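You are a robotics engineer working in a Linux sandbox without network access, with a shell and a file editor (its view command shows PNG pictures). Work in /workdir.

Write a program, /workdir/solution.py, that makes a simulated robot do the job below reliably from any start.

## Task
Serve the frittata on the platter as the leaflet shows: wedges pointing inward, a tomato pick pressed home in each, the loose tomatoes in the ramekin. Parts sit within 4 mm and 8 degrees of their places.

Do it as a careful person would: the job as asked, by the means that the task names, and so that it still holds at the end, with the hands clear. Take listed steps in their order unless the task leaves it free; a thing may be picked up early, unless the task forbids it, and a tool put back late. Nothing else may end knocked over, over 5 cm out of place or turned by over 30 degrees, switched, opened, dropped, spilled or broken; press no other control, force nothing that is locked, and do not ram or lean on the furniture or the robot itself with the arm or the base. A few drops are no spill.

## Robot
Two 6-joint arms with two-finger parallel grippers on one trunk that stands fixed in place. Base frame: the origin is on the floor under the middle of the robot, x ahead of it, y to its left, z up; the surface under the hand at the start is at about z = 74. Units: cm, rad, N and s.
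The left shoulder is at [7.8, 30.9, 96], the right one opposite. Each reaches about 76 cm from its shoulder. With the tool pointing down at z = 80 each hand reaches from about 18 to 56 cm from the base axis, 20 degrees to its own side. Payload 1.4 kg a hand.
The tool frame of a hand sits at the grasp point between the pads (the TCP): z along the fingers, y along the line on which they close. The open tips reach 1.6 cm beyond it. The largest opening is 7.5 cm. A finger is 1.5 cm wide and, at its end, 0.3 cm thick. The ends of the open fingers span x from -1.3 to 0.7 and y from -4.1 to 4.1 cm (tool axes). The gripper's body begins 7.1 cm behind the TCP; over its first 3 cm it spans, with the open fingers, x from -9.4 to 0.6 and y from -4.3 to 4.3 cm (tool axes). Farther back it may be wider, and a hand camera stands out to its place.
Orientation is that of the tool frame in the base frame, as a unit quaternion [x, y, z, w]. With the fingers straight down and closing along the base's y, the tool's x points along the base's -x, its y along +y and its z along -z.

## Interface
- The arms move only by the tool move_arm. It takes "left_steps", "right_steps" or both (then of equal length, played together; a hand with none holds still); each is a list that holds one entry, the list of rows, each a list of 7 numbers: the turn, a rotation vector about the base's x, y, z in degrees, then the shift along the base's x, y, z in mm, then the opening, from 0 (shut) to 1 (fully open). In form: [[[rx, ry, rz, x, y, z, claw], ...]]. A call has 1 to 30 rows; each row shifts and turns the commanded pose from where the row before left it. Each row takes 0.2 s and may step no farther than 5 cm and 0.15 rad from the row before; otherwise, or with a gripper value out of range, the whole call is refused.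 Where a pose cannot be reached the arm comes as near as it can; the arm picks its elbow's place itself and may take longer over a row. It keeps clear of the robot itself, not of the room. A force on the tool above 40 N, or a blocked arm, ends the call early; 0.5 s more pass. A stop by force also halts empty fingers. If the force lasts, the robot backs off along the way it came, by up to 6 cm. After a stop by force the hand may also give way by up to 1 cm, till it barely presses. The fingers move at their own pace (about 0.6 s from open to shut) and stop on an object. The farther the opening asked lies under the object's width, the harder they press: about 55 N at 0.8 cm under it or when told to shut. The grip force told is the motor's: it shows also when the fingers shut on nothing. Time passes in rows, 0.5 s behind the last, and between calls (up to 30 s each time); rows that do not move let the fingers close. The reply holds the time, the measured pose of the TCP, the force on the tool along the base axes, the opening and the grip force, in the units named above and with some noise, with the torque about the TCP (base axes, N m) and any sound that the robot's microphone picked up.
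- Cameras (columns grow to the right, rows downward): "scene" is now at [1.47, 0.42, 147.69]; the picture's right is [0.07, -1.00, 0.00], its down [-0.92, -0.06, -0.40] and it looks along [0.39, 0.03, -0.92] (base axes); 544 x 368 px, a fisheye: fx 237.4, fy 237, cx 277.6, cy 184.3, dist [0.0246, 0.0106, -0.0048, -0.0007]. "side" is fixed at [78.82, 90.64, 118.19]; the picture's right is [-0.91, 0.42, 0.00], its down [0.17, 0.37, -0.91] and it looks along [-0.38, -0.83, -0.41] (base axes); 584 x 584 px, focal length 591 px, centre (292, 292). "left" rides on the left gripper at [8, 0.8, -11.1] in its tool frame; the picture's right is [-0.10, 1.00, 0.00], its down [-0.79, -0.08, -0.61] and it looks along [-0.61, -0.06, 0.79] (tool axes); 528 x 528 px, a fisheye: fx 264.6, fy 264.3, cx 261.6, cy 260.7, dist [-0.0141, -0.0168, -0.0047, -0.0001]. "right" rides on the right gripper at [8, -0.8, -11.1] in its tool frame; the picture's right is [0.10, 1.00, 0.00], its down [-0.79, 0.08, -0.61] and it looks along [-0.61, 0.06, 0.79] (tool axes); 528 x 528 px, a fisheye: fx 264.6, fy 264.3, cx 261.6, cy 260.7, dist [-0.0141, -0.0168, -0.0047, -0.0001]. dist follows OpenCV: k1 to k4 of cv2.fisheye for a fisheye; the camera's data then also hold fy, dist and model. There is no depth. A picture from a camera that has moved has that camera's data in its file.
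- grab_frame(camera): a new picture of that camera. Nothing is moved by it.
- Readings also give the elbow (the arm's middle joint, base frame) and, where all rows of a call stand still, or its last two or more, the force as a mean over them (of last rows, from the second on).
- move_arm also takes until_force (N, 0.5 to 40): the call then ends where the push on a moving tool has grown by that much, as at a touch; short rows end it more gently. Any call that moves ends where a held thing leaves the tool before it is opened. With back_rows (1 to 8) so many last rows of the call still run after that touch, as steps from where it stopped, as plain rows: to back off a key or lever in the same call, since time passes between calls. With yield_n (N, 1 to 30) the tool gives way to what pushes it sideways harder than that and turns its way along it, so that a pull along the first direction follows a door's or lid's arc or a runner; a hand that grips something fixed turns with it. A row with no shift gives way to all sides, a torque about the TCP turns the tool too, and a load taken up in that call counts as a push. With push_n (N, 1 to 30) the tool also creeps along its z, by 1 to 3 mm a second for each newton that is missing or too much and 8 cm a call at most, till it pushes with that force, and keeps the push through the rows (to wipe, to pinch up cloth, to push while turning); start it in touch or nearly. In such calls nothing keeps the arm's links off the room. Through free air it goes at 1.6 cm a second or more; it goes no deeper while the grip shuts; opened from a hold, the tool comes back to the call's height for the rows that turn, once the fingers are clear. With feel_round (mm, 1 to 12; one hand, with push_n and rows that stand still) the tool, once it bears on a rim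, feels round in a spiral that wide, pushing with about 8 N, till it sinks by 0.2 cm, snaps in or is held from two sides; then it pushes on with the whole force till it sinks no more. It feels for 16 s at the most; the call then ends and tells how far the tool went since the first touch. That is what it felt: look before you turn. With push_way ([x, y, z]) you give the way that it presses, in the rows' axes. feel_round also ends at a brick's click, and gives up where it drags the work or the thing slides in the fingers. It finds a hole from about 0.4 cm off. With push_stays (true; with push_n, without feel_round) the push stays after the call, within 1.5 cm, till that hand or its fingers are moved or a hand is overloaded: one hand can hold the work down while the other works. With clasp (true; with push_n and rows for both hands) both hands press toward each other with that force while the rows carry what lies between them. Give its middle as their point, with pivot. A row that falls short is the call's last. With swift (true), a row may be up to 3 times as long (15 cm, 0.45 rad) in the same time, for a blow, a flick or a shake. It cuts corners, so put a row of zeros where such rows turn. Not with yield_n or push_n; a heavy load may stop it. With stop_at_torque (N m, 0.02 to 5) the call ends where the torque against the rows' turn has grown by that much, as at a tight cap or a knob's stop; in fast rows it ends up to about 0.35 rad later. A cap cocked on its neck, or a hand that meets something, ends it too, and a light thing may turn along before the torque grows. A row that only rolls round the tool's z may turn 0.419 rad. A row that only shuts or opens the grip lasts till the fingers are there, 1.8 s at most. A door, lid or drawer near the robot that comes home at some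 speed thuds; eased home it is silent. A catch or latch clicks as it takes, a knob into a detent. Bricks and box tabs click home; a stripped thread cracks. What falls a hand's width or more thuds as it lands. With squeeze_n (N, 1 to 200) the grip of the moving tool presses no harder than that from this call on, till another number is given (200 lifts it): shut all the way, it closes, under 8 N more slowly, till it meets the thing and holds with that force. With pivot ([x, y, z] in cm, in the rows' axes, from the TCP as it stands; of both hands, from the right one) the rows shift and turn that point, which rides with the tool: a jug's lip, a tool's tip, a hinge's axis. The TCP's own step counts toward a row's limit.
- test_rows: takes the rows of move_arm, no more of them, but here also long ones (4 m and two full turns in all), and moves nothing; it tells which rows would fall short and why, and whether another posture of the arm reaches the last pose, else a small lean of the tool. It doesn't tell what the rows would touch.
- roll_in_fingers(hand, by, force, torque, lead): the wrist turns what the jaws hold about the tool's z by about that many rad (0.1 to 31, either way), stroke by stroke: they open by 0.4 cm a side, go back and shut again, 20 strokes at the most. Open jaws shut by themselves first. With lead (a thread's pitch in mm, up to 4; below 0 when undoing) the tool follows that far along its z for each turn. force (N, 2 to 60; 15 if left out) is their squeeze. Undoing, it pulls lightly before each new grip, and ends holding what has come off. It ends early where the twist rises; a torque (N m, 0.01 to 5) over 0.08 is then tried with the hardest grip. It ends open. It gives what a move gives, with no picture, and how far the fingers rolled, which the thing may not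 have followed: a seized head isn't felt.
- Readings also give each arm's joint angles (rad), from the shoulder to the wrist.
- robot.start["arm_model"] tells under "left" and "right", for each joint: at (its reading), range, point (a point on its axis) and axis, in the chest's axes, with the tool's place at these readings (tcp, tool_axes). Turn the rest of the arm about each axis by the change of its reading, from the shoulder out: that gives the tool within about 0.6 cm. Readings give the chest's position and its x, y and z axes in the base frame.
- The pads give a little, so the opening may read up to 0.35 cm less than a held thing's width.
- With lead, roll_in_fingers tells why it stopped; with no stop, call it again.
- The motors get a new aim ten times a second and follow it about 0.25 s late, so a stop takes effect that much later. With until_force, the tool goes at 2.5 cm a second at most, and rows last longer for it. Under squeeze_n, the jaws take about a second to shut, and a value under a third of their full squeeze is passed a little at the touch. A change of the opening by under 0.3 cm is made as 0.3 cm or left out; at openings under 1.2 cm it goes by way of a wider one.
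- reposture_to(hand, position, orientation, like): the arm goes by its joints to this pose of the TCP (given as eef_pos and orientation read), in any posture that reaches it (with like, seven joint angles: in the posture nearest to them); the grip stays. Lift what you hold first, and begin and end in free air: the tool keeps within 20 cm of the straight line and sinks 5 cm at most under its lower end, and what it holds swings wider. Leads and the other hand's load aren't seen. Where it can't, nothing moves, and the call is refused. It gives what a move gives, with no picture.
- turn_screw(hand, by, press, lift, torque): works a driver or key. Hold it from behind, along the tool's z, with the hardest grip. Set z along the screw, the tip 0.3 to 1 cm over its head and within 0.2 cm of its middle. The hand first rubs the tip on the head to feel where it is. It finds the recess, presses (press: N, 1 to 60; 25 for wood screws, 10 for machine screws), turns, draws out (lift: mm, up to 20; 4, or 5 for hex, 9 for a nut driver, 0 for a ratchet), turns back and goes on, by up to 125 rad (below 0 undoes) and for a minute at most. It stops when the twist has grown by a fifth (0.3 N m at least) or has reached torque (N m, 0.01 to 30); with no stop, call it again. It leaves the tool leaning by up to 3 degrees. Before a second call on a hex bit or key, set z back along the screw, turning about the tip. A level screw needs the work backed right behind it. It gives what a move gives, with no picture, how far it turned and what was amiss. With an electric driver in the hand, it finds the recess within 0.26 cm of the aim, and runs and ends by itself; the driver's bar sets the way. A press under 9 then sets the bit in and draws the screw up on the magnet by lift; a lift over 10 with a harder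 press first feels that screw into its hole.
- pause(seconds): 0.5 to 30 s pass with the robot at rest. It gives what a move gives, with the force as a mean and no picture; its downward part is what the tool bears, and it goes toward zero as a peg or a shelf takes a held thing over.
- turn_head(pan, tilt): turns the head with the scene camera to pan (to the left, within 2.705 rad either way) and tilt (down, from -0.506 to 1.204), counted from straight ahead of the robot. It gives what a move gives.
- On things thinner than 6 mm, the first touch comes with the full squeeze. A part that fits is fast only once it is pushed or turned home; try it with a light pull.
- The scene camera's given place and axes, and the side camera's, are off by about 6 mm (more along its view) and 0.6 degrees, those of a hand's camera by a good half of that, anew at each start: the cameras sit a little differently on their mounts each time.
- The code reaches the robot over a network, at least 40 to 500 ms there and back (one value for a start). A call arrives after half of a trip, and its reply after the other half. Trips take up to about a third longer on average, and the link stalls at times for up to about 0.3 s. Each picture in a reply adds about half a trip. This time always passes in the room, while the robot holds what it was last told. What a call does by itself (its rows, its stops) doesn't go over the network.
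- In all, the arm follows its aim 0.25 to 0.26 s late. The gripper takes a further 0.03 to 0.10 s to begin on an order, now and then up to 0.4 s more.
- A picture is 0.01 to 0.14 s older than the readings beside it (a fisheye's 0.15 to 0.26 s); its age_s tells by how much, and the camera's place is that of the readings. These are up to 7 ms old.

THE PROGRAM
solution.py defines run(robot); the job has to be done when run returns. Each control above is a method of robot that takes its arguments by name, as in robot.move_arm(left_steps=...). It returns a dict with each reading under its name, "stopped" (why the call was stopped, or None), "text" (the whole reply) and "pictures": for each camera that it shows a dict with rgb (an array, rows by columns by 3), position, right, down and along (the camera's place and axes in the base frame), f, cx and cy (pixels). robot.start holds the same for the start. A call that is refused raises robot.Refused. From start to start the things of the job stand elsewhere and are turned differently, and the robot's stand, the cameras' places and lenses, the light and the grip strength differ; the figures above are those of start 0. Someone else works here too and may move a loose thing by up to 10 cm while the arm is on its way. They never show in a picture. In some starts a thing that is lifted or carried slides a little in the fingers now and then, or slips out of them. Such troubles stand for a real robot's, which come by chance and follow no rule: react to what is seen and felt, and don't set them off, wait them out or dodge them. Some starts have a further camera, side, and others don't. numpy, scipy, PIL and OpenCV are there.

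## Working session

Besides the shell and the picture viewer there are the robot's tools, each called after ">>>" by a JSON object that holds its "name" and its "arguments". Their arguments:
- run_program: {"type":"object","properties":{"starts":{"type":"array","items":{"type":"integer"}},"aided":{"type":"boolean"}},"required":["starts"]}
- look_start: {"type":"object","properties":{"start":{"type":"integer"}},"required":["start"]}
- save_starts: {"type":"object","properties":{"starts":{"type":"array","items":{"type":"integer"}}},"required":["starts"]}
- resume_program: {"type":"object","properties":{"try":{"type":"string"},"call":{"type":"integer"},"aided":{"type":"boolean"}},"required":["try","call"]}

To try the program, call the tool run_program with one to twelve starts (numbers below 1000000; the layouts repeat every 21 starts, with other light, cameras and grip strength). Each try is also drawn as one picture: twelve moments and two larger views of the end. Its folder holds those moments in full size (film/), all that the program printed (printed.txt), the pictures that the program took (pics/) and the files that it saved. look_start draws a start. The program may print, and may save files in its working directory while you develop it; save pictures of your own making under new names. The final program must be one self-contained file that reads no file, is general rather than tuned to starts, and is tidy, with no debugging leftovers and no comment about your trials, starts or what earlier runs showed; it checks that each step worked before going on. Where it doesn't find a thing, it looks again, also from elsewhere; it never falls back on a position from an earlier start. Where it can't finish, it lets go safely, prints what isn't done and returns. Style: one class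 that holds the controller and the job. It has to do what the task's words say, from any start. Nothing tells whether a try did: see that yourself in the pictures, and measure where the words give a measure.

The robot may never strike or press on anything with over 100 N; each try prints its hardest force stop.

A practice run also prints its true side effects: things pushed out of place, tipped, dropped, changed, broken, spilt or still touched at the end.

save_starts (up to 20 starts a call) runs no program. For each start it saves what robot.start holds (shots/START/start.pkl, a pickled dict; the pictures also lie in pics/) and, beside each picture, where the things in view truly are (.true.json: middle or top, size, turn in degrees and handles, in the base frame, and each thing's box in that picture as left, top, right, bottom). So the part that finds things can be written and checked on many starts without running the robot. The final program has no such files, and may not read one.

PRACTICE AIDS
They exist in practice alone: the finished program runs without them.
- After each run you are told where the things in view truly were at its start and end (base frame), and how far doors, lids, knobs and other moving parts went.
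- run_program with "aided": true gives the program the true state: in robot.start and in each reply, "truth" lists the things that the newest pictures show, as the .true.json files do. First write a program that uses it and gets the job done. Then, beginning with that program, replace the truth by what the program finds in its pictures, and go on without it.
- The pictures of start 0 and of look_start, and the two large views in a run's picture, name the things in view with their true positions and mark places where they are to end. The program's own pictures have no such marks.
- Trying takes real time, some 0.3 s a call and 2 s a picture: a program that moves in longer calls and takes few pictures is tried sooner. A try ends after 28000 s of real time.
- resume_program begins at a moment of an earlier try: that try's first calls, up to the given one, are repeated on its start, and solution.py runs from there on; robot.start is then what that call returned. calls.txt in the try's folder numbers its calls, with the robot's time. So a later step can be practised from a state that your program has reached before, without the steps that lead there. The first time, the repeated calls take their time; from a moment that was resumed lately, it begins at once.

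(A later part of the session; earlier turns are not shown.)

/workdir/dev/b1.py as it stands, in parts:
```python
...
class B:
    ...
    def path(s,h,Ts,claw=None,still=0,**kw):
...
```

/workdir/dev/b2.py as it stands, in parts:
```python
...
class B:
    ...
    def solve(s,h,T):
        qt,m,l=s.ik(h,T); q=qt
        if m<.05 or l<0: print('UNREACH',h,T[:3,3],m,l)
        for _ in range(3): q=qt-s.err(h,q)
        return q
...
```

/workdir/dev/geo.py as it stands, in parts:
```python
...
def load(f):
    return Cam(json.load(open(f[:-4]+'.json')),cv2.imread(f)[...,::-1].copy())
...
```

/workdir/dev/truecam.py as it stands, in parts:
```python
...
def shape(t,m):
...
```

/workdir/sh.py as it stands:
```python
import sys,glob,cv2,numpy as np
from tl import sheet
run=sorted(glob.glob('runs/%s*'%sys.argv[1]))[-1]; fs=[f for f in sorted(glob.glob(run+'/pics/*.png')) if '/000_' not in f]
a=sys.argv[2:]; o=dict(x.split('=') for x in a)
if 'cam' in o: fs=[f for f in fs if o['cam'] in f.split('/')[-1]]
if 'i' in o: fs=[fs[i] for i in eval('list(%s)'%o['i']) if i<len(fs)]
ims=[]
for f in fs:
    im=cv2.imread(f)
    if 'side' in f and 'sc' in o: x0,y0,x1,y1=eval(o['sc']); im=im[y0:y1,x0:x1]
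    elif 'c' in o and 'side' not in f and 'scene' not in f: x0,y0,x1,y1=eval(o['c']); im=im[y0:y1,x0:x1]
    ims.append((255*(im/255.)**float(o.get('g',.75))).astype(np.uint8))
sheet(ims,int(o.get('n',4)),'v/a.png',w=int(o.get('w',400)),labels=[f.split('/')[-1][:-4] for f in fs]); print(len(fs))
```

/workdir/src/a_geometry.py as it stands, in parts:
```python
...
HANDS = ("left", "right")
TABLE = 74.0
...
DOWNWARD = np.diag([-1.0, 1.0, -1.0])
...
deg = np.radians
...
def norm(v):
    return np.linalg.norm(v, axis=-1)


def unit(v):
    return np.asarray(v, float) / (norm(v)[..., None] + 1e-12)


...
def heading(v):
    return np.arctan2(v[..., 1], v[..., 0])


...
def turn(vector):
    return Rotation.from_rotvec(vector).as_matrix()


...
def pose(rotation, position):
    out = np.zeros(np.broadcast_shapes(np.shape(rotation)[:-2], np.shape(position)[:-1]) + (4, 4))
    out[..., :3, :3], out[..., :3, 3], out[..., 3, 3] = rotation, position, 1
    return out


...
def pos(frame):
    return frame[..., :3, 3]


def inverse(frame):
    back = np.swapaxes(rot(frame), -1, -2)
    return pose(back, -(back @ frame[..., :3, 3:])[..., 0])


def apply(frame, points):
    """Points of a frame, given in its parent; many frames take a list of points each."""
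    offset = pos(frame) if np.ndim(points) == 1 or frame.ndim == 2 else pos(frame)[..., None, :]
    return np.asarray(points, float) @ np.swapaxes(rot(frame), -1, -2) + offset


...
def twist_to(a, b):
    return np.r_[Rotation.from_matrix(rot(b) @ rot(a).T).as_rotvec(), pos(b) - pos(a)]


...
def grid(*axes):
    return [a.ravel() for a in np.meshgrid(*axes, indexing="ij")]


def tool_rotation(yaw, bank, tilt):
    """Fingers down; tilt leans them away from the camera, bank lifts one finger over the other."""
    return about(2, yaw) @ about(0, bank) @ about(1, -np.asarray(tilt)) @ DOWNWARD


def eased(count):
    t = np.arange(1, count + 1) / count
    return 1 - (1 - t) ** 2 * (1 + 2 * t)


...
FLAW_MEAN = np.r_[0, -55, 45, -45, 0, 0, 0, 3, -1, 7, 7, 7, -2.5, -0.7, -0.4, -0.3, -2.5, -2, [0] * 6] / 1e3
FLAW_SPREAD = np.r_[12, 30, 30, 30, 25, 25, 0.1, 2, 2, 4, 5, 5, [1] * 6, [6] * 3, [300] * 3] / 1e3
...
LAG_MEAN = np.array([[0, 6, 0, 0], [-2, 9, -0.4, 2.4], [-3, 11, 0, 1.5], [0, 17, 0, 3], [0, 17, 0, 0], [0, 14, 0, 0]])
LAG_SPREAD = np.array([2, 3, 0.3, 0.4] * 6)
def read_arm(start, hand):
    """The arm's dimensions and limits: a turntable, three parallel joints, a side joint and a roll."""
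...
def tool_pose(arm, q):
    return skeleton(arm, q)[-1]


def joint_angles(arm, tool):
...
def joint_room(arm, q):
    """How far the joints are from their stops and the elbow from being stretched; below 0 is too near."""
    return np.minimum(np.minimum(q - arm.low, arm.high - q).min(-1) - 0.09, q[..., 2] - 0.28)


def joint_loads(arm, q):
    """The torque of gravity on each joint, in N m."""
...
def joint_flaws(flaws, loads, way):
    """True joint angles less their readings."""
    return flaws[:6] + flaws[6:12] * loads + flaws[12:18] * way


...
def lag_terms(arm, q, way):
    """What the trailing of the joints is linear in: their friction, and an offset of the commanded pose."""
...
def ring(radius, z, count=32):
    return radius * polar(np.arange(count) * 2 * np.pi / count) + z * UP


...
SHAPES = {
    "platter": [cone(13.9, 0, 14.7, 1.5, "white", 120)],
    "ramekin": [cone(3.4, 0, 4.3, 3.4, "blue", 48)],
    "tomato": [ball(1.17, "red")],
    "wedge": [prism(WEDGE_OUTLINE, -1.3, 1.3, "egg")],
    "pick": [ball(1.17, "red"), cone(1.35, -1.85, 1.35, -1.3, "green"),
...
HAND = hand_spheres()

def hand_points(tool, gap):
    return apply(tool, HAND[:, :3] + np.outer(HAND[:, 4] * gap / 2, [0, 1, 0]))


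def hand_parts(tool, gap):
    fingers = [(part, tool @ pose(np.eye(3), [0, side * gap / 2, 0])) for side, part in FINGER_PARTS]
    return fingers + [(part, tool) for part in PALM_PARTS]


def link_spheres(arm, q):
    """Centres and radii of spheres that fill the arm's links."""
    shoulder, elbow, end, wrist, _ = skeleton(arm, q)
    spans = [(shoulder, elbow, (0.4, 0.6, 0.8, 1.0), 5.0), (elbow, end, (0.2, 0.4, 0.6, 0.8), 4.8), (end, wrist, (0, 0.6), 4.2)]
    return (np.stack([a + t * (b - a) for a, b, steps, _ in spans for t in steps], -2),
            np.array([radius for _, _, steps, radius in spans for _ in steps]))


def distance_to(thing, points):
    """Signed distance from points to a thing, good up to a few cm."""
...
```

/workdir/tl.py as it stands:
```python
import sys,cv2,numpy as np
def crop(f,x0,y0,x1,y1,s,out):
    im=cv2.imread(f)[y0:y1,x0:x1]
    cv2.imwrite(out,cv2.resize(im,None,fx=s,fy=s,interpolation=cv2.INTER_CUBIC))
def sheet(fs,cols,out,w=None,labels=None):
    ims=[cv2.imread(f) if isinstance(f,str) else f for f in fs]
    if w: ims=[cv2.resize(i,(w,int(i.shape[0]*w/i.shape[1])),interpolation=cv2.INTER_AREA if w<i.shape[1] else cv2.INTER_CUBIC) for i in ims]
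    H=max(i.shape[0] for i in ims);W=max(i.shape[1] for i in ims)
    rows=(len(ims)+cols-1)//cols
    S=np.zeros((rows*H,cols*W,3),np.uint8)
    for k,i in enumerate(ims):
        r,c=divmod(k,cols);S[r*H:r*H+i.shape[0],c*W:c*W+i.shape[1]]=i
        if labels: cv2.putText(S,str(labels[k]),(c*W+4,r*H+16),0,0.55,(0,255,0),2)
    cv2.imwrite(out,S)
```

View /workdir/v/a.png

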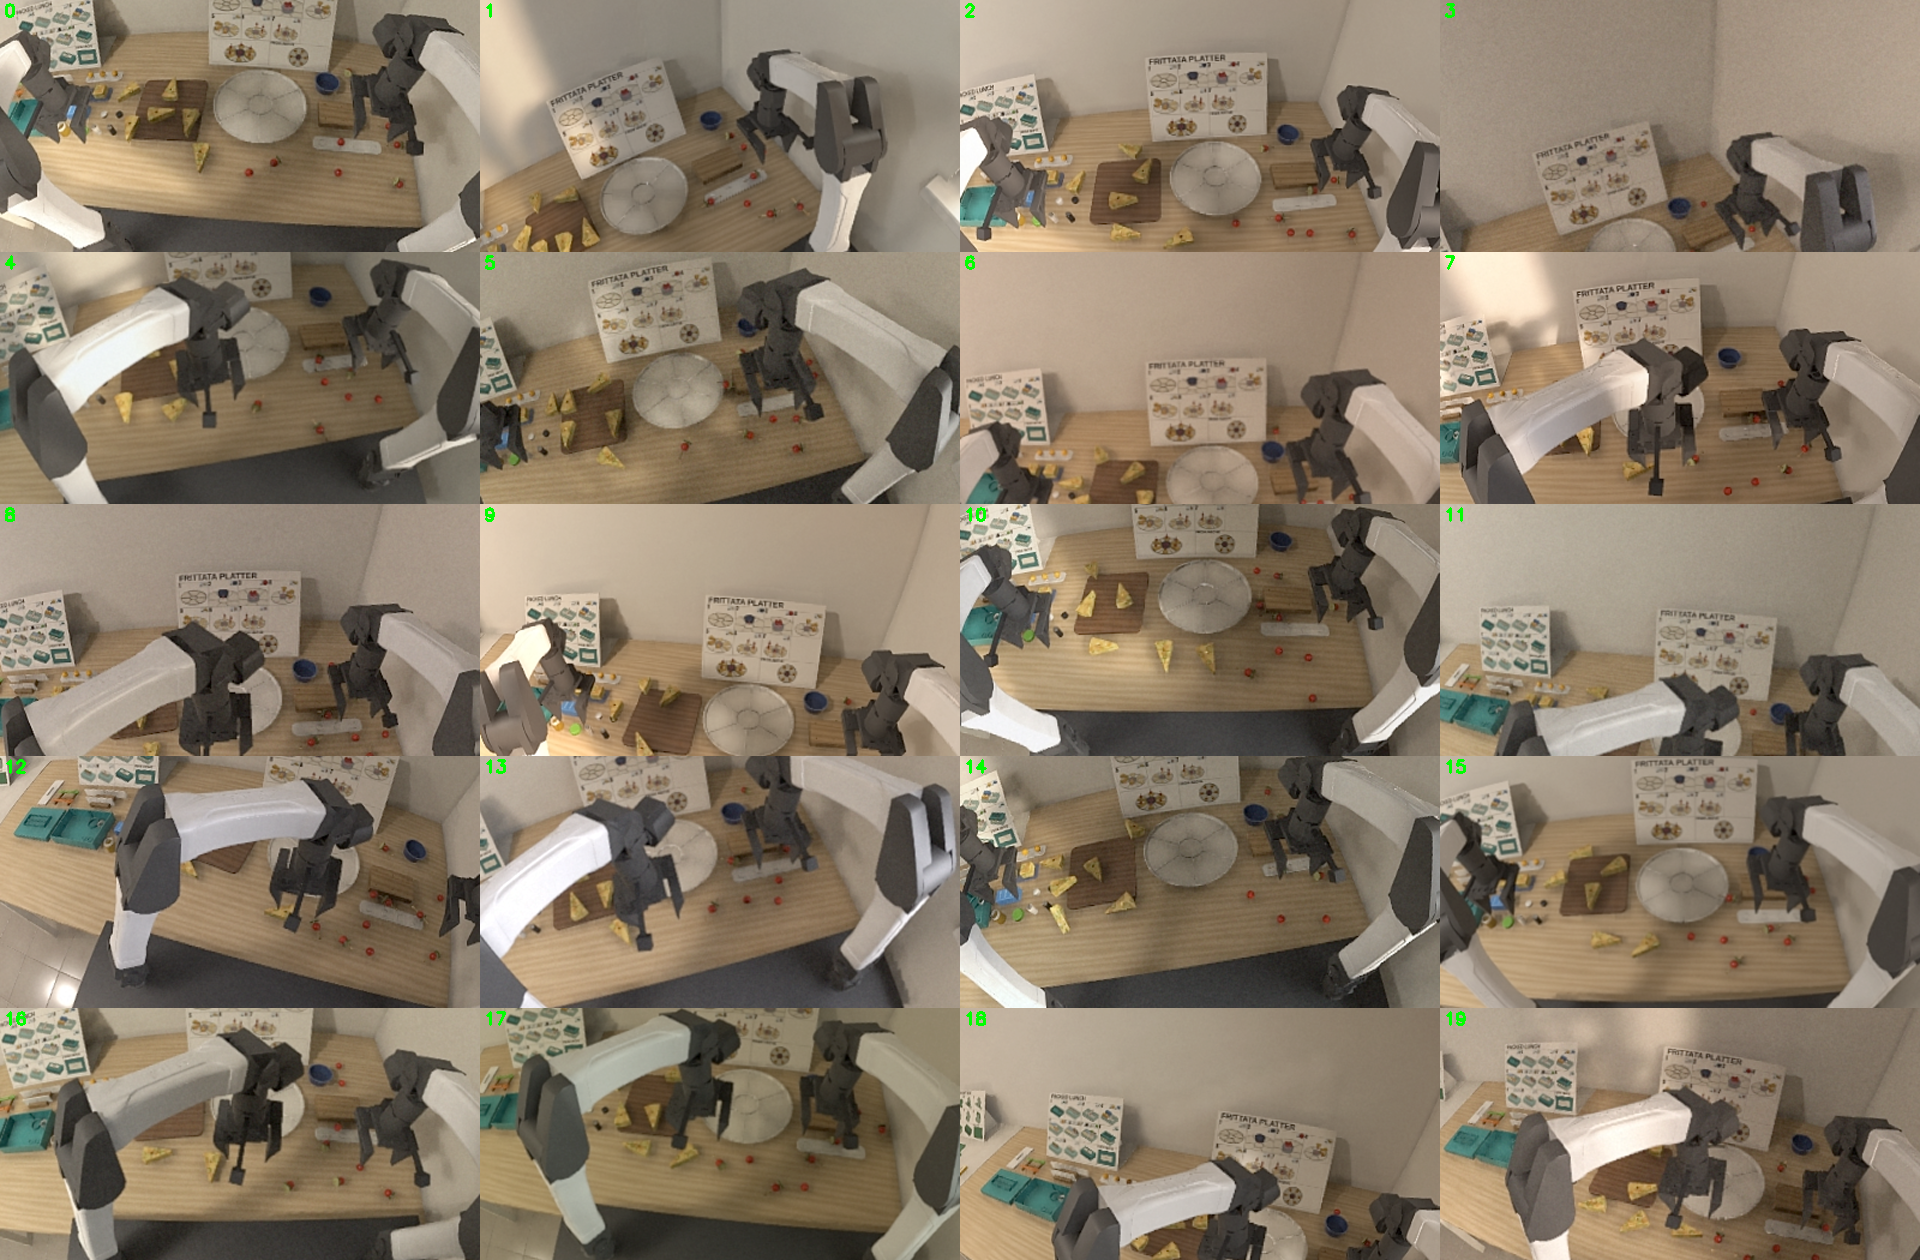

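```bash
cd /workdir && python sh.py 005_start0 "i=[0,3,7,12,40,44,50,60]" n=4 w=460; python - <<'E'
import sys,pickle; sys.path.insert(0,'src')
from a_geometry import *
s=pickle.load(open('shots/0/start.pkl','rb'))
print([k for k in s]); 
for h in HANDS: print(read_arm(s,h))
for i in range(20):
    s=pickle.load(open(f'shots/{i}/start.pkl','rb')); print(i,s['left_eef_pos'],s['right_eef_pos'],s['chest position'],list(s['pictures']))
E
```

```text
8
['stopped', 'text', 'clock', 'left_eef_pos', 'left_orientation', 'left_ft_force', 'left_wrist_torque', 'left_finger_gap', 'left_gripper_force', 'left_joint angles', 'left_elbow', 'right_eef_pos', 'right_orientation', 'right_ft_force', 'right_wrist_torque', 'right_finger_gap', 'right_gripper_force', 'right_joint angles', 'right_elbow', 'chest position', 'chest axes', 'head pan, tilt', 'pictures', 'arm_model']
namespace(name='left', base=array([ 6., 30., 96.]), low=array([-3.01942   , -1.53589   , -0.20510485, -1.29587515, -1.53588633,
       -2.05949   ]), high=array([2.58309   , 2.05949   , 2.81431515, 1.77590485, 1.53589367,
       2.05949   ]), links=[np.float64(1.9945779999999995), np.float64(26.401018919731108), np.float64(25.227756539177246), np.float64(7.399323870308733)], tcp=array([4.40168844e+00, 8.95121740e-05, 1.66252238e+01]))
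namespace(name='right', base=array([  6., -30.,  96.]), low=array([-2.58309   , -1.53589   , -0.20502525, -1.29595475, -1.53589367,
       -2.05949   ]), high=array([3.01942   , 2.05949   , 2.81439475, 1.77582525, 1.53588633,
       2.05949   ]), links=[np.float64(1.9946880000000007), np.float64(26.405147225493753), np.float64(25.22348707058562), np.float64(7.396681462177841)], tcp=array([ 4.39226067e+00, -4.39075064e-03,  1.66362889e+01]))
0 [28.23, 43.49, 98.37] [31.87, -23.18, 99.98] [-0.01, 0.01, 95.99] ['scene', 'right', 'left', 'side']
1 [30.05, 38.88, 95.03] [35.73, -37.52, 95.27] [0.01, -0.01, 96.0] ['scene', 'right', 'left', 'side']
2 [30.67, 36.86, 97.78] [36.48, -36.0, 95.27] [-0.01, 0.02, 95.99] ['scene', 'right', 'left', 'side']
3 [31.05, 36.02, 95.08] [33.5, -36.73, 95.27] [0.0, 0.01, 96.0] ['scene', 'right', 'left', 'side']
4 [27.38, 2.01, 95.39] [29.42, -34.11, 95.36] [-0.01, 0.01, 95.99] ['scene', 'right', 'left', 'side']
5 [29.53, 40.93, 99.28] [27.75, -18.5, 100.9] [0.0, -0.01, 95.99] ['scene', 'right', 'left', 'side']
6 [29.29, 40.62, 95.08] [31.77, -23.87, 102.6] [0.01, 0.01, 96.01] ['scene', 'right', 'left', 'side']
7 [27.5, 1.21, 95.47] [28.78, -27.02, 95.2] [-0.01, 0.01, 95.99] ['scene', 'right', 'left', 'side']
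8 [26.8, 4.45, 98.7] [35.43, -26.6, 95.31] [-0.01, -0.02, 95.98] ['scene', 'right', 'left', 'side']
9 [35.81, 47.43, 95.55] [31.3, -23.87, 98.33] [-0.01, -0.02, 96.01] ['scene', 'right', 'left', 'side']
10 [29.62, 40.58, 95.32] [35.11, -29.03, 95.33] [0.01, -0.0, 95.99] ['scene', 'right', 'left', 'side']
11 [27.03, 4.53, 95.41] [33.65, -20.37, 98.0] [-0.01, 0.01, 96.02] ['scene', 'right', 'left', 'side']
12 [27.26, -1.42, 95.66] [28.38, -35.84, 100.47] [0.01, -0.02, 96.01] ['scene', 'right', 'left', 'side']
13 [26.61, 5.39, 95.38] [33.16, -22.2, 95.28] [0.0, 0.0, 95.98] ['scene', 'right', 'left', 'side']
14 [37.47, 44.95, 95.45] [30.6, -25.09, 95.19] [-0.01, -0.01, 96.01] ['scene', 'right', 'left', 'side']
15 [35.75, 47.52, 95.54] [34.14, -19.6, 95.37] [-0.02, 0.02, 96.0] ['scene', 'right', 'left', 'side']
16 [27.41, -0.27, 95.53] [26.5, -29.23, 95.15] [-0.02, 0.0, 96.02] ['scene', 'right', 'left', 'side']
17 [31.79, 9.82, 95.42] [35.77, -16.69, 95.24] [-0.02, -0.01, 95.98] ['scene', 'right', 'left', 'side']
18 [32.37, 7.8, 95.38] [31.83, -23.3, 95.27] [0.0, 0.02, 96.01] ['scene', 'right', 'left', 'side']
19 [31.92, 9.38, 95.45] [34.44, -19.03, 95.41] [0.02, -0.0, 96.0] ['scene', 'right', 'left', 'side']
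```

View /workdir/v/a.png

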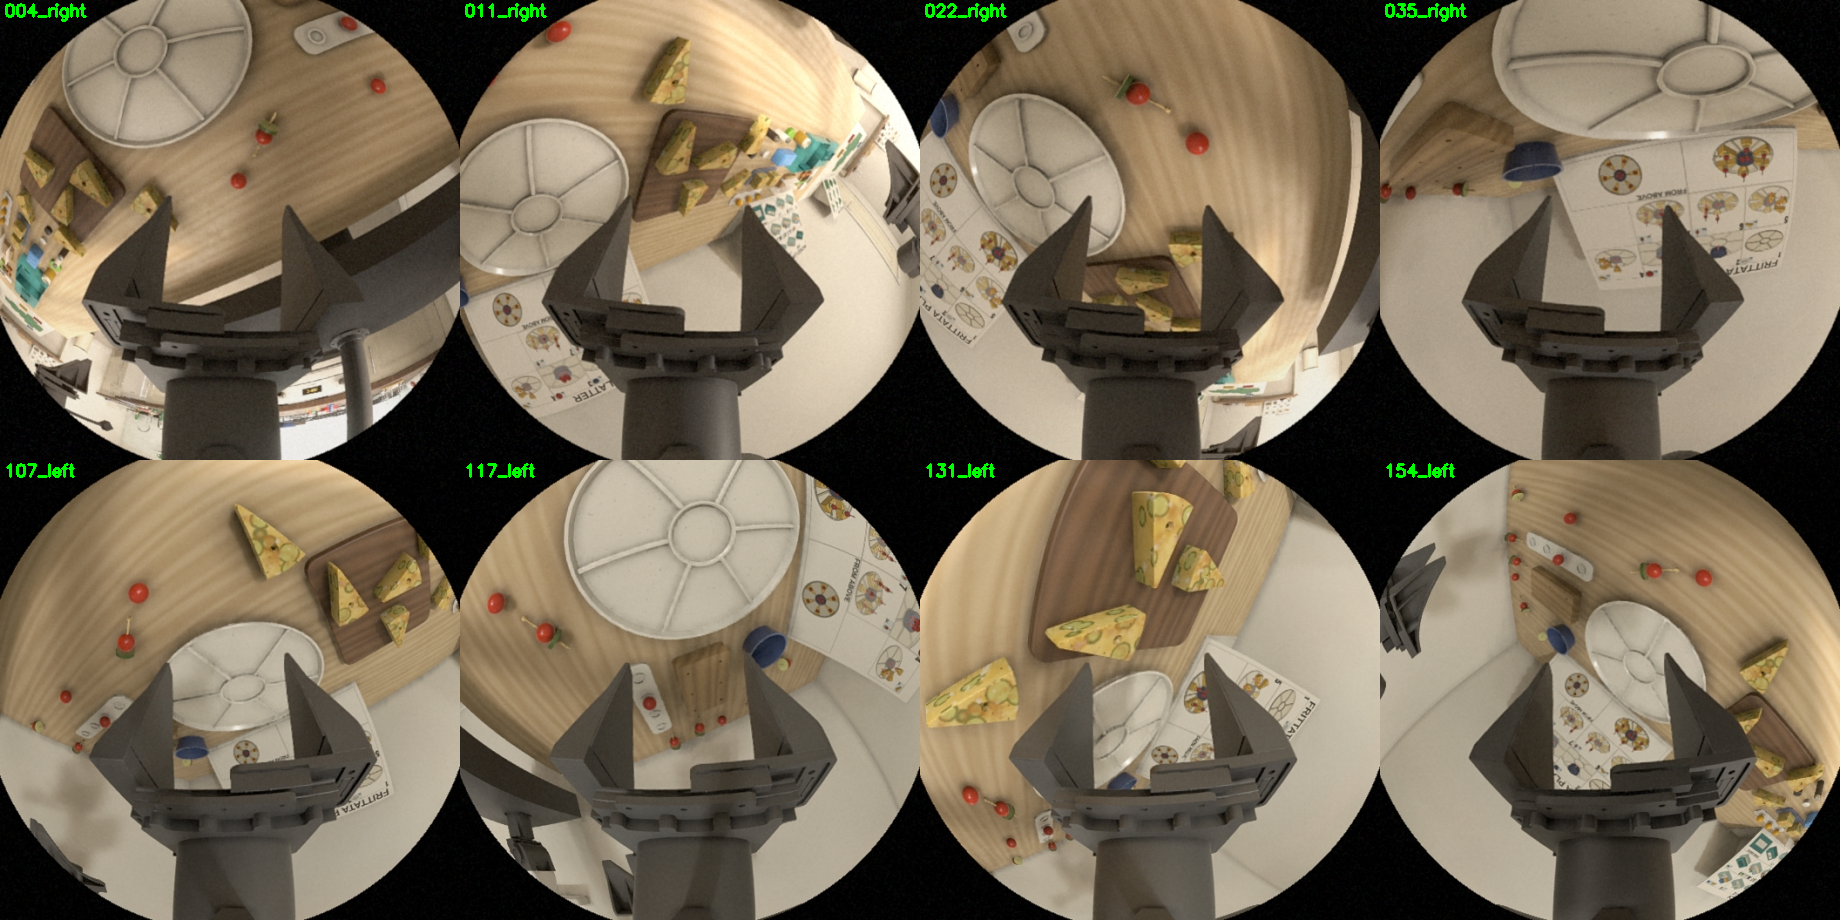

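```bash
cd /workdir && cat > dev/sv.py <<'E'
import sys,pickle; sys.path.insert(0,'/workdir/src')
from a_geometry import *
np.set_printoptions(precision=2,suppress=True,linewidth=200)
s=pickle.load(open('/workdir/shots/0/start.pkl','rb'))
rng=np.random.default_rng(0)
def seat(h):
    p=s['pictures'][h]; return inverse(pose(Rotation.from_quat(s[h+'_orientation']).as_matrix(),s[h+'_eef_pos']))@pose(Rotation.from_matrix(np.array([p['right'],p['down'],p['along']]).T).as_matrix(),p['position'])
def vis(X,P):
    c=apply(inverse(X),P); r=norm(c[:,:2]); t=np.arctan2(r,c[:,2]); uv=c[:,:2]*(t/r)[:,None]*264
    return (norm(uv)<262)&~((uv[:,1]>-25)&(abs(uv[:,0]-0)<170))&(uv[:,1]<120),uv
for h,sg in (('right',-1),('left',1)):
    arm=read_arm(s,h); S=seat(h)
    def cam(q,x,way): 
        return tool_pose(arm,q+joint_flaws(x,joint_loads(arm,q),way))@S@pose(turn(x[18:21]),x[21:24])
    gx,gy=grid(np.arange(24,79,4.),np.arange(-58,12,4.) if sg<0 else np.arange(-12,62,4.)); G=np.c_[gx,gy,np.full(len(gx),75.)]
    LM=np.c_[rng.uniform(32,68,8),sg*rng.uniform(8,42,8),np.full(8,75.)]; PL=ring(14.7,75.5,8)+[56.5,-2,0]
    C=[]
    while len(C)<700:
        p=np.array([rng.integers(26,68),sg*rng.integers(-8,50),rng.integers(85,104)],float); az=heading(p-arm.base)
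        a=np.round((np.degrees(az)+rng.uniform(-105,105))/5)*5; b=rng.integers(-8,9)*5; t=rng.integers(-5,10)*5
        T=pose(tool_rotation(*deg([a,b,t])),p); q=joint_angles(arm,T)
        if joint_room(arm,q)<.12: continue
        H=hand_points(T,7.5); L,r=link_spheres(arm,q); P=np.vstack([H,L]); R=np.r_[HAND[:,3],r]
        if (P[:,2]-R).min()<85 or (P[:,1]-R).min()<-40.5 or (P[:,0]+R).max()>68 or (sg*P[:,1]-R).min()<-12: continue
        if ((P[:,0]-R<21)&(P[:,2]-R<92)).any(): continue
        X=T@S; ok,_=vis(X,G); d=G-pos(X); cover=ok*(25/norm(d))**2*(-unit(d)[:,2])
        way=rng.choice([-1,1],6); okp,_=vis(X,PL)
        if okp.sum()<4 and rng.random()<.7: continue
        def f(z):
            Y=cam(q,z[:24],way); pts=np.vstack([LM+z[24:48].reshape(8,3),PL+[z[48],z[49],0]]); return vis(Y,pts)[1]
        o=vis(X,np.vstack([LM,PL]))[0]; z=np.zeros(50); J=np.array([((f(z+1e-5*e)-f(z))*1e5)[o].ravel() for e in np.eye(50)]).T
        Js=J[:,:6]; N=.5**2*np.eye(len(J))+Js@Js.T*.0015**2
        C.append(dict(spec=[*p,a,b,t],q=q,cover=cover,info=J.T@np.linalg.solve(N,J) if len(J) else np.zeros((50,50)),pl=okp.sum(),eye=pos(X)))
    W=[]
    while len(W)<60:
        p=np.array([rng.uniform(30,68),sg*rng.uniform(-5,42),76]); T=pose(tool_rotation(heading(p-arm.base)+rng.uniform(-1.2,1.2),rng.uniform(-.2,.2),rng.uniform(0,.85)),p); q=joint_angles(arm,T)
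        if joint_room(arm,q)>0:
            way=rng.choice([-1,1],6); W.append(np.array([pos(tool_pose(arm,q+joint_flaws(1e-5*e,joint_loads(arm,q),way))-tool_pose(arm,q))*1e5 for e in np.eye(24)]).T)
    W=np.vstack(W); WW=W.T@W/60
    sp=np.r_[FLAW_SPREAD,[3,3,.3]*8,3,3]; sp[0]=1e-4; I0=np.diag(sp**-2.)
    def cost(sel):
        Pc=np.linalg.inv(I0+sum(C[i]['info'] for i in sel))[:24,:24]; cv=sum(C[i]['cover'] for i in sel)
        return np.sqrt(np.sum(Pc*WW)),np.mean(1/(.12+cv))
    def tot(sel): a,b=cost(sel); return a*4+b
    sel=[]
    for k in range(11): sel.append(min(range(len(C)),key=lambda i:tot(sel+[i]) if i not in sel else 9e9))
    for rep in range(2):
        for k in range(11): sel[k]=min(range(len(C)),key=lambda i:tot(sel[:k]+sel[k+1:]+[i]) if i not in sel[:k]+sel[k+1:] else 9e9)
    home=joint_angles(arm,pose(tool_rotation(0,0,0),[28,sg*30,98])); best=None
    for it in range(300):
        o=list(rng.permutation(sel)); L=lambda o:np.abs(np.diff([home]+[C[i]['q'] for i in o]+[home],axis=0)).max(1).sum()
        for _ in range(60):
            i,j=sorted(rng.integers(0,12,2)); o2=o[:i]+o[i:j][::-1]+o[j:]
            if L(o2)<L(o): o=o2
        if best is None or L(o)<best[0]: best=(L(o),o)
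    print(h,cost(sel),best[0])
    for i in best[1]: print([int(x) for x in C[i]['spec']],C[i]['pl'],C[i]['eye'],C[i]['q'])
    print(np.array(sum(C[i]['cover']>0 for i in sel)).reshape(14,-1)[::-2,::-1])
E
time python dev/sv.py
```

```text
right (np.float64(0.13965184234085187), np.float64(0.6533744276933404)) 9.851804277808329
[33, -33, 100, 15, -10, 35] 5 [ 20.56 -36.44 104.59] [-0.09 -0.43  1.92  1.01  0.06  0.39]
[40, -9, 90, 15, 40, 45] 7 [ 27.51 -14.51  91.1 ] [ 0.33  0.1   2.18 -0.08  0.42 -0.58]
[44, 2, 89, -25, -5, 40] 8 [31.74  7.06 92.42] [ 0.85  0.86  0.76  1.37 -0.69 -1.2 ]
[33, -22, 88, -40, 0, 0] 4 [ 26.3  -17.55  99.09] [ 0.17  0.21  1.76  1.17 -0.   -0.87]
[57, -27, 89, 0, -10, 30] 4 [ 44.53 -26.91  94.68] [ 0.13  0.67  1.09  0.87 -0.21 -0.02]
[59, -31, 89, 5, -5, 20] 4 [ 47.76 -32.21  96.74] [ 0.01  0.96  0.54  1.29 -0.05  0.11]
[55, -11, 88, 75, 10, 40] 8 [ 52.98 -24.18  91.15] [0.22 0.99 0.59 1.33 0.68 0.94]
[33, 1, 89, 70, -10, 15] 5 [28.8  -8.74 97.67] [ 0.92  0.45  1.39  1.   -0.08  0.33]
[48, -33, 91, 70, -10, -25] 0 [ 45.76 -34.91 104.38] [ 0.18  0.75  0.97  1.51 -0.46  0.98]
[48, -22, 87, 110, 0, -20] 4 [ 50.11 -25.19 100.15] [ 0.42  0.68  1.22  1.27 -0.35  1.5 ]
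[33, -34, 88, 50, -10, -15] 0 [ 28.86 -36.85 100.74] [ 0.14  0.27  1.77  1.18 -0.3   0.7 ]
[[8 8 8 6 5 5 4 4 4 4 4 6 7 7 7 6 6 6]
 [8 8 8 9 9 8 6 5 5 6 6 6 7 6 6 6 6 6]
 [4 6 8 8 8 7 6 6 6 6 6 6 6 7 6 6 6 6]
 [5 6 6 6 6 6 6 5 6 6 5 6 6 6 5 4 4 4]
 [5 5 6 6 6 6 5 4 4 3 3 4 5 5 5 4 4 4]
 [4 4 4 6 6 5 3 3 2 3 4 4 4 4 4 3 2 2]
 [2 2 2 2 4 4 3 3 3 3 5 4 4 3 4 3 3 2]]
left (np.float64(0.14645168304974185), np.float64(0.6640464298940683)) 10.451449576162458
[37, 46, 92, 10, 5, 10] 4 [ 27.33  44.2  101.6 ] [ 0.42  0.3   1.47  1.18  0.04 -0.26]
[42, 8, 88, 0, -15, 45] 8 [28.45  9.29 89.93] [-0.59  0.18  1.99  0.17  0.24  0.59]
[42, 9, 89, 65, 0, -20] 6 [ 39.75   5.93 102.21] [-0.29  0.65  1.18  1.36 -0.35  1.42]
[38, 18, 87, 40, 0, -25] 4 [ 35.55  16.92 100.49] [-0.12  0.71  1.21  1.53 -0.31  0.77]
[57, 20, 90, -20, -35, 30] 7 [46.55 27.89 94.19] [ 0.01  0.87  0.81  1.07 -0.7  -0.05]
[54, 40, 98, 0, -5, 25] 4 [ 42.02  41.33 104.61] [ 0.25  0.69  0.67  1.37 -0.18 -0.19]
[49, 42, 93, -25, -20, 30] 8 [38.76 49.67 98.04] [ 0.43  0.72  0.85  1.46 -0.61 -0.74]
[30, 46, 92, 0, -30, 35] 8 [17.04 48.91 95.54] [ 0.93  0.16  1.76  1.2  -0.78 -0.75]
[41, 22, 89, -75, 40, 45] 6 [36.68 34.87 91.17] [-0.09 -0.1   2.42 -0.07 -0.53 -1.26]
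[54, 40, 90, -80, 15, -25] 0 [ 50.83  42.05 103.22] [-0.03  0.78  0.98  1.22  0.48 -1.35]
[48, -1, 95, -90, 20, 10] 8 [ 45.43   8.84 104.25] [-0.73  0.8   0.63  1.33  0.1  -0.89]
[[ 4  4  4  4  4  4  3  4  5  5  5  6  8  9 10 10 10 10  9]
 [ 4  4  4  4  4  4  5  5  5  6  6  7  8  9 10 10 10 10  9]
 [ 3  3  3  5  5  5  4  5  5  6  7  7  8  8  9 10 10  9  8]
 [ 2  3  4  4  4  4  4  4  5  6  7  7  8  8  8  8  8  8  8]
 [ 3  3  3  3  4  4  3  3  4  5  5  5  6  7  8  8  8  7  7]
 [ 4  4  4  4  4  3  3  3  4  5  5  4  5  7  5  5  5  4  3]
 [ 1  3  3  4  5  5  5  5  4  3  4  3  3  3  3  3  3  3  2]]
real	0m55.494s
user	0m54.551s
sys	0m0.180s
```

```bash
cd /workdir && python - <<'E'
import re
s=open('src/a_geometry.py').read()
s=s.replace('''def hand_points(tool, gap):
    return apply(tool, HAND[:, :3] + np.outer(HAND[:, 4] * gap / 2, [0, 1, 0]))
''','''def hand_points(tool, gap):
    return apply(tool, HAND[:, :3] + np.outer(HAND[:, 4] * gap / 2, [0, 1, 0]))


def true_angles(arm, reading=None, way=None):
    reading, way = (arm.reading, arm.way) if reading is None else (reading, way)
    return reading + joint_flaws(arm.flaws, joint_loads(arm, reading), way)


def true_pose(arm):
    return tool_pose(arm, true_angles(arm))
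''')
open('src/a_geometry.py','w').write(s)
E
cat > src/b_views.py <<'E'


# ---------------------------------------------------------------- pictures

def camera_pose(picture):
    axes = np.array([picture[key] for key in ("right", "down", "along")]).T
    return pose(Rotation.from_matrix(axes).as_matrix(), picture["position"])


def make_view(picture, arm, other):
    """A picture of a hand's camera, with what is needed to tell later from where it was taken."""
    return Record(arm=arm, rgb=picture["rgb"], reading=joint_angles(arm, camera_pose(picture) @ inverse(arm.seat)))
E
cat > src/c_room.py <<'E'


# ---------------------------------------------------------------- obstacles

CELL = 0.4
MAP = np.stack(np.meshgrid(np.arange(18, 90, CELL), np.arange(-64, 74, CELL), [TABLE], indexing="ij"), -1)[:, :, 0]
TALL = 30.0
BODY_MIDDLE, BODY_HALF = np.array([0.0, 0.0, 80.0]), np.array([18.0, 46.5, 9.0])


def unknown_heights():
    """What is taken for granted before the survey: the room above the middle of the table is free."""
    return np.where((MAP[..., 0] > 72) | (MAP[..., 1] < -43.5), TALL, 8.0)


def distance_field(heights):
    """The distance to the nearest obstacle, up to 5 cm, in layers above the table."""
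    levels = np.arange(0, TALL, CELL)
    flat = np.array([cv2.distanceTransform((heights <= z).astype(np.uint8), cv2.DIST_L2, 5) for z in levels])
    flat = np.clip((flat - 0.5) * CELL, 0, 5)
    field = flat.copy()
    for i in range(1, int(5 / CELL)):
        field[i:] = np.minimum(field[i:], np.hypot(flat[:-i], (i - 0.5) * CELL))
    return np.moveaxis(field, 0, -1)


def room_around(field, things, points):
    """The distance from points to the table, the robot's body, the mapped obstacles and the things."""
    flat = points.reshape(-1, 3)
    room = ndimage.map_coordinates(field, ((flat - MAP[0, 0]) / CELL).T, order=1, mode="nearest")
    room = np.minimum(room, flat[:, 2] - TABLE)
    room = np.minimum(room, (np.abs(flat - BODY_MIDDLE) - BODY_HALF).max(1) - 1.5)
    low = np.flatnonzero(flat[:, 2] < TABLE + 14)
    for thing in things:
        span = max(norm(part.middle) + part.size for part in SHAPES[thing.kind]) + 5
        near = low[norm(flat[low] - pos(thing.pose)) < span]
        room[near] = np.minimum(room[near], distance_to(thing, flat[near]))
    return room.reshape(points.shape[:-1])


def arm_spheres(arm, q):
    """A coarse hull of a whole arm, to keep the two arms apart."""
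    links, radii = link_spheres(arm, q)
    hand = [[-4.4, 0, -14], [-4.2, 0, -7], [-1, 0, -1], [7, 0, -12]]
    return np.concatenate([links, apply(tool_pose(arm, q), hand)], -2), np.r_[radii, 5, 7.5, 5, 4]
E
cat > src/e_motion.py <<'E'


# ---------------------------------------------------------------- the controller and the job

HOME = {"left": pose(DOWNWARD, [29, 36, 97]), "right": pose(DOWNWARD, [29, -29, 97])}
# Postures of the survey: the TCP's place, then yaw, bank and tilt in degrees.
SURVEY = {
    "right": [(33, -33, 100, 15, -10, 35), (40, -9, 90, 15, 40, 45), (44, 2, 89, -25, -5, 40), (33, -22, 88, -40, 0, 0),
              (57, -27, 89, 0, -10, 30), (59, -31, 89, 5, -5, 20), (55, -11, 88, 75, 10, 40), (33, 1, 89, 70, -10, 15),
              (48, -33, 91, 70, -10, -25), (48, -22, 87, 110, 0, -20), (33, -34, 88, 50, -10, -15)],
    "left": [(37, 46, 92, 10, 5, 10), (42, 8, 88, 0, -15, 45), (42, 9, 89, 65, 0, -20), (38, 18, 87, 40, 0, -25),
             (57, 20, 90, -20, -35, 30), (54, 40, 98, 0, -5, 25), (49, 42, 93, -25, -20, 30), (30, 46, 92, 0, -30, 35),
             (41, 22, 89, -75, 40, 45), (54, 40, 90, -80, 15, -25), (48, -1, 95, -90, 20, 10)],
}


class FrittataServer:
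    """Drives both arms and does the job. A step that goes wrong raises RuntimeError and is tried anew."""

    def __init__(self, robot):
        self.robot, self.reply = robot, robot.start
        self.left, self.right = self.arms = [read_arm(robot.start, hand) for hand in HANDS]
        for arm in self.arms:
            arm.command = self.read_pose(arm)
            arm.seat = inverse(arm.command) @ camera_pose(robot.start["pictures"][arm.name])
            arm.flaws, arm.way, arm.claw, arm.load = FLAW_MEAN.copy(), np.zeros(6), 1.0, None
            arm.lag, arm.lag_doubt = np.r_[LAG_MEAN.ravel(), np.zeros(6)], np.diag(np.r_[LAG_SPREAD, 2, 2, 2, 6, 6, 6] ** 2)
        self.take(robot.start)
        self.things, self.heights = [], unknown_heights()
        self.field = distance_field(self.heights)

    # ------------------------------------------------------------ readings and commands

    def read_pose(self, arm):
        return pose(Rotation.from_quat(self.reply[arm.name + "_orientation"]).as_matrix(), self.reply[arm.name + "_eef_pos"])

    def take(self, reply):
        self.reply = reply
        for arm in self.arms:
            arm.reading, arm.gap = joint_angles(arm, self.read_pose(arm)), reply[arm.name + "_finger_gap"]

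    def other(self, arm):
        return self.right if arm is self.left else self.left

    def send(self, arms, commands, still=1, **options):
        """Plays a list of commanded joint angles for each arm; tells whether all of it ran."""
        paths = [np.clip([joint_angles(arm, arm.command), *path], np.maximum(arm.low, [-9, -9, 0.05, -9, -9, -9]) + 0.005,
                         arm.high - 0.005) for arm, path in zip(arms, commands)]
        coarse = [tool_pose(arm, path) for arm, path in zip(arms, paths)]
        times = []
        for i in range(len(paths[0]) - 1):
            twists = np.array([twist_to(poses[i], poses[i + 1]) for poses in coarse])
            count = int(max(norm(twists[:, :3]).max() / 0.125, norm(twists[:, 3:]).max() / 4)) + 1
            times += list(i + np.arange(1, count + 1) / count)
        rows = {}
        for arm, path in zip(arms, paths):
            fine = np.stack([np.interp(times, np.arange(len(path)), joint) for joint in path.T], -1)
            poses = [arm.command, *tool_pose(arm, fine)] if times else [arm.command]
            steps = [twist_to(a, b) for a, b in zip(poses, poses[1:])] + [np.zeros(6)] * still
            rows[arm.name + "_steps"] = [np.r_[np.degrees(s[:3]), 10 * s[3:], arm.claw].tolist() for s in steps]
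            arm.command = poses[-1]
        for first in range(0, len(times) + still, 30):
            self.take(self.robot.move_arm(**{key: [value[first:first + 30]] for key, value in rows.items()}, **options))
            if self.reply["stopped"] or "out of reach" in self.reply["text"]:
                self.lose_track(arms)
                return False
        return True

    def lose_track(self, arms):
        """After a stop the robot counts its rows from where the hand is."""
        for arm in self.arms if self.reply["stopped"] else arms:
            arm.command = self.read_pose(arm)
            arm.lag[24:] = 0
            arm.lag_doubt[24:], arm.lag_doubt[:, 24:] = 0, 0
            arm.lag_doubt[24:, 24:] = np.diag([2, 2, 2, 6, 6, 6]) ** 2 * (1 if self.reply["stopped"] else 25)

    def follow(self, arms, paths, touching=False, **options):
        """Leads the arms through true joint angles, with commands that allow for their flaws and their friction."""
        commands, ways = [], []
        for arm, path in zip(arms, paths):
            at, way, steps = true_angles(arm), np.zeros(6), []
            idle = joint_angles(arm, arm.command) - arm.reading - lag_terms(arm, arm.reading, way) @ arm.lag / 1e3
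            for goal in path:
                moving = np.abs(goal - at) > 0.001
                way, at = np.where(moving, np.sign(goal - at), way), np.where(moving, goal, at)
                reading = at
                for _ in range(2):
                    reading = reading + at - true_angles(arm, reading, np.where(way, way, arm.way))
                steps.append(reading + lag_terms(arm, reading, way) @ arm.lag / 1e3 + np.where(way, 0, idle))
            commands.append(steps)
            ways.append(way)
        arrived = self.send(arms, commands, **options)
        for arm, way in zip(arms, ways):
            arm.way = np.where(way, way, arm.way)
            if arrived and not touching and way.any():
                self.learn_lag(arm, way)
        if not arrived:
            raise RuntimeError(self.reply["stopped"] or "a pose was out of reach")

    @staticmethod
    def learn_lag(arm, way):
        """A Kalman step on how far the joints that moved trail their command."""
        terms = lag_terms(arm, arm.reading, way)[way != 0]
        surprise = (joint_angles(arm, arm.command) - arm.reading)[way != 0] * 1e3 - terms @ arm.lag
        arm.lag_doubt[24:, 24:] += np.diag([0.02] * 3 + [0.3] * 3)
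        spread = terms @ arm.lag_doubt @ terms.T + 6 * np.eye(len(terms))
        if surprise @ np.linalg.solve(spread, surprise) > 60:
            arm.lag_doubt[24:, 24:] += np.diag([20] * 3 + [50] * 3) ** 2
            spread = terms @ arm.lag_doubt @ terms.T + 6 * np.eye(len(terms))
        gain = arm.lag_doubt @ terms.T @ np.linalg.inv(spread)
        arm.lag += gain @ surprise
        arm.lag_doubt -= gain @ terms @ arm.lag_doubt

    def swing(self, arm, *stations):
        """Goes through postures by the joints."""
        path, pace = [true_angles(arm)], 0.06 if arm.load else 0.09
        for station in stations:
            start = path[-1]
            path += [start + t * (station - start) for t in eased(int(4 + np.abs(station - start).max() / pace))]
        self.follow([arm], [path[1:]])

    def look(self, arm):
        return make_view(self.robot.grab_frame(camera=arm.name)["pictures"][arm.name], arm, self.other(arm))
E
cat > dev/wrap_survey.py <<'E'


import pickle, copy
def run(robot):
    s = FrittataServer(robot); log = []
    def shot(arm):
        p = robot.grab_frame(camera=arm.name)["pictures"][arm.name]
        log.append(dict(hand=arm.name, pic=p, arms=copy.deepcopy([vars(a) for a in s.arms])))
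    try:
        for arm in s.arms: s.swing(arm, joint_angles(arm, HOME[arm.name]))
        for arm in s.arms[::-1]:
            es = []
            for spec in SURVEY[arm.name]:
                T = pose(tool_rotation(*deg(spec[3:])), spec[:3]); s.swing(arm, joint_angles(arm, T)); shot(arm)
                es.append(round(float(norm(pos(true_pose(arm)) - pos(T))), 1))
            s.swing(arm, joint_angles(arm, HOME[arm.name])); print(es)
    finally:
        pickle.dump(dict(log=log, start={k: v for k, v in robot.start.items()}, arms=[vars(a) for a in s.arms]), open('log.pkl', 'wb'))
E
cat > mk.sh <<'E'
#!/bin/bash
# mk.sh [wrapper]: builds lib.py (no run) and solution.py
cd /workdir; cat src/[a-y]_*.py > dev/lib.py
if [ -n "$1" ]; then cat dev/lib.py dev/wrap_$1.py > solution.py; else cat dev/lib.py src/z_run.py > solution.py; fi
python -c "import ast;ast.parse(open('solution.py').read())"; wc -l solution.py
E
chmod +x mk.sh; ./mk.sh survey; cd dev; python - <<'E'
from lib import *
import pickle
s=pickle.load(open('/workdir/shots/0/start.pkl','rb'))
for h in HANDS:
    arm=read_arm(s,h); Q=[joint_angles(arm,T) for T in [HOME[h]]+[pose(tool_rotation(*deg(p[3:])),p[:3]) for p in SURVEY[h]]+[HOME[h]]]
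    o=read_arm(s,'left' if h=='right' else 'right'); A,ra=arm_spheres(o,joint_angles(o,HOME[o.name]))
    for a,b in zip(Q,Q[1:]):
        q=a+np.linspace(0,1,20)[:,None]*(b-a); L,r=link_spheres(arm,q); P=np.concatenate([hand_points(tool_pose(arm,q),7.5),L],1); R=np.r_[HAND[:,3],r]
        B,rb=arm_spheres(arm,q)
        print(h,(P[...,2]-R).min().round(1),(P[...,1]-R).min().round(1),(P[...,0]+R).max().round(1),((np.abs(P-BODY_MIDDLE)-BODY_HALF).max(-1)-R).min().round(1),(norm(B[:,:,None]-A)-rb[:,None]-ra).min().round(1))
E
```

```text
533 solution.py
left 90.0 25.5 46.0 10.1 50.0
left 85.5 2.5 50.9 7.5 25.5
left 83.4 2.4 52.5 7.5 24.1
left 85.5 3.1 52.9 10.0 25.1
left 84.2 13.8 65.2 8.8 34.9
left 86.3 15.9 65.2 8.8 44.3
left 90.1 27.2 59.7 9.9 51.5
left 88.6 28.0 57.3 5.0 52.9
left 84.7 16.8 45.5 1.5 37.4
left 84.5 16.8 61.6 8.0 37.4
left 87.6 -9.2 62.4 9.4 12.9
left 92.0 -9.2 55.3 9.4 12.9
right 95.4 -39.6 38.6 10.1 50.0
right 86.2 -39.6 45.7 6.2 35.7
right 84.8 -34.0 51.8 6.2 18.5
right 86.4 -34.3 51.8 8.6 18.5
right 86.2 -34.3 61.9 8.5 42.4
right 86.7 -37.3 65.9 8.1 49.8
right 85.4 -37.3 67.0 7.8 39.3
right 85.7 -32.6 63.7 7.1 18.2
right 86.5 -36.9 57.4 7.1 18.2
right 85.5 -36.9 57.4 9.7 38.4
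right 85.5 -38.9 53.8 9.6 38.4
right 85.8 -38.9 44.1 9.5 49.7
```

>>> {"name": "run_program", "arguments": {"starts": [0,4]}}

```text
start 0: the program ran to its end; ended at 119 s after 48 calls; force stops 0; side effects: none; picture: runs/012_start0/film.png
truly, at the start (base frame, cm): serving platter middle [56.5, 1.0, 74.8], turned -90.0 degrees; salad ramekin middle [66.4, -20.9, 75.7], turned -93.0 degrees; salad tomato middle [32.6, 2.7, 75.2], turned 36.0 degrees; salad tomato middle [58.1, -42.7, 75.2], turned -22.0 degrees; salad tomato middle [44.0, -23.8, 75.8], turned 71.0 degrees; salad tomato middle [34.3, -22.5, 75.2], turned -154.0 degrees; frittata wedge middle [59.6, 46.8, 75.3], turned -39.0 degrees; frittata wedge middle [36.0, 16.8, 75.3], turned 3.0 degrees; frittata wedge middle [47.2, 22.0, 76.5], turned 0.0 degrees; frittata wedge middle [44.1, 40.5, 76.5], turned 3.0 degrees; frittata wedge middle [60.4, 30.0, 76.5], turned 180.0 degrees; frittata wedge middle [50.1, 31.3, 76.5], turned 103.0 degrees; tomato pick middle [36.0, -4.1, 75.2], turned 122.0 degrees; tomato pick middle [74.5, -30.0, 75.2], turned -27.0 degrees; tomato pick middle [31.9, -41.7, 75.2], turned -117.0 degrees; tomato pick middle [45.3, -43.2, 75.2], turned 87.0 degrees
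truly, at the end (base frame, cm): serving platter middle [56.5, 1.0, 74.8], turned -90.0 degrees; salad ramekin middle [66.4, -20.9, 75.7], turned -93.0 degrees; salad tomato middle [32.6, 2.7, 75.2], turned 36.0 degrees; salad tomato middle [58.1, -42.7, 75.2], turned -22.0 degrees; salad tomato middle [44.0, -23.8, 75.8], turned 71.0 degrees; salad tomato middle [34.3, -22.5, 75.2], turned -154.0 degrees; frittata wedge middle [59.6, 46.8, 75.3], turned -39.0 degrees; frittata wedge middle [36.0, 16.8, 75.3], turned 3.0 degrees; frittata wedge middle [47.2, 22.0, 76.5], turned 0.0 degrees; frittata wedge middle [44.1, 40.5, 76.5], turned 3.0 degrees; frittata wedge middle [60.4, 30.0, 76.5], turned 180.0 degrees; frittata wedge middle [50.1, 31.3, 76.5], turned 103.0 degrees; tomato pick middle [36.0, -4.1, 75.2], turned 122.0 degrees; tomato pick middle [74.5, -30.0, 75.2], turned -27.0 degrees; tomato pick middle [31.9, -41.7, 75.2], turned -117.0 degrees; tomato pick middle [45.3, -43.2, 75.2], turned 87.0 degrees
[0.2, 0.1, 0.0, 0.2, 0.3, 0.2, 0.6, 0.2, 0.3, 0.2, 0.2]
[0.3, 0.1, 0.1, 0.4, 0.2, 0.2, 0.2, 0.1, 0.2, 0.0, 0.5]

start 4: the program ran to its end; ended at 99 s after 48 calls; force stops 0; side effects: none; picture: runs/012_start4/film.png
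truly, at the start (base frame, cm): serving platter middle [56.5, -9.0, 74.8], turned -90.0 degrees; salad ramekin middle [71.7, -39.6, 75.7], turned -31.0 degrees; salad tomato middle [29.1, -45.5, 75.2], turned -138.0 degrees; salad tomato middle [31.2, -36.1, 75.2], turned 56.0 degrees; salad tomato middle [43.0, -54.4, 75.2], turned -12.0 degrees; salad tomato middle [37.2, -30.3, 75.2], turned -44.0 degrees; frittata wedge middle [37.0, 13.1, 75.3], turned 121.0 degrees; frittata wedge middle [57.5, 31.0, 76.5], turned -98.0 degrees; frittata wedge middle [47.2, 12.0, 76.5], turned 0.0 degrees; frittata wedge middle [39.2, 29.2, 76.1], turned 4.0 degrees; frittata wedge middle [60.4, 20.0, 76.5], turned 180.0 degrees; frittata wedge middle [70.3, 25.9, 75.3], turned -112.0 degrees; tomato pick middle [61.1, -50.6, 75.2], turned -87.0 degrees; tomato pick middle [39.5, -40.2, 75.2], turned -140.0 degrees; tomato pick middle [52.6, -46.0, 75.2], turned -8.0 degrees; tomato pick middle [33.4, -9.2, 75.2], turned -34.0 degrees
truly, at the end (base frame, cm): serving platter middle [56.5, -9.0, 74.8], turned -90.0 degrees; salad ramekin middle [71.7, -39.6, 75.7], turned -31.0 degrees; salad tomato middle [29.1, -45.5, 75.2], turned -138.0 degrees; salad tomato middle [31.2, -36.1, 75.2], turned 56.0 degrees; salad tomato middle [43.0, -54.4, 75.2], turned -12.0 degrees; salad tomato middle [37.2, -30.3, 75.2], turned -44.0 degrees; frittata wedge middle [37.0, 13.1, 75.3], turned 121.0 degrees; frittata wedge middle [57.5, 31.0, 76.5], turned -98.0 degrees; frittata wedge middle [47.2, 12.0, 76.5], turned 0.0 degrees; frittata wedge middle [39.2, 29.2, 76.1], turned 4.0 degrees; frittata wedge middle [60.4, 20.0, 76.5], turned 180.0 degrees; frittata wedge middle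 [70.3, 25.9, 75.3], turned -112.0 degrees; tomato pick middle [61.1, -50.6, 75.2], turned -87.0 degrees; tomato pick middle [39.5, -40.2, 75.2], turned -140.0 degrees; tomato pick middle [52.6, -46.0, 75.2], turned -8.0 degrees; tomato pick middle [33.4, -9.2, 75.2], turned -34.0 degrees
[0.1, 0.2, 0.2, 0.1, 0.1, 1.1, 0.5, 0.6, 0.5, 0.2, 0.0]
[0.2, 0.2, 0.1, 0.1, 0.3, 0.1, 0.1, 0.2, 0.1, 0.1, 0.2]
```

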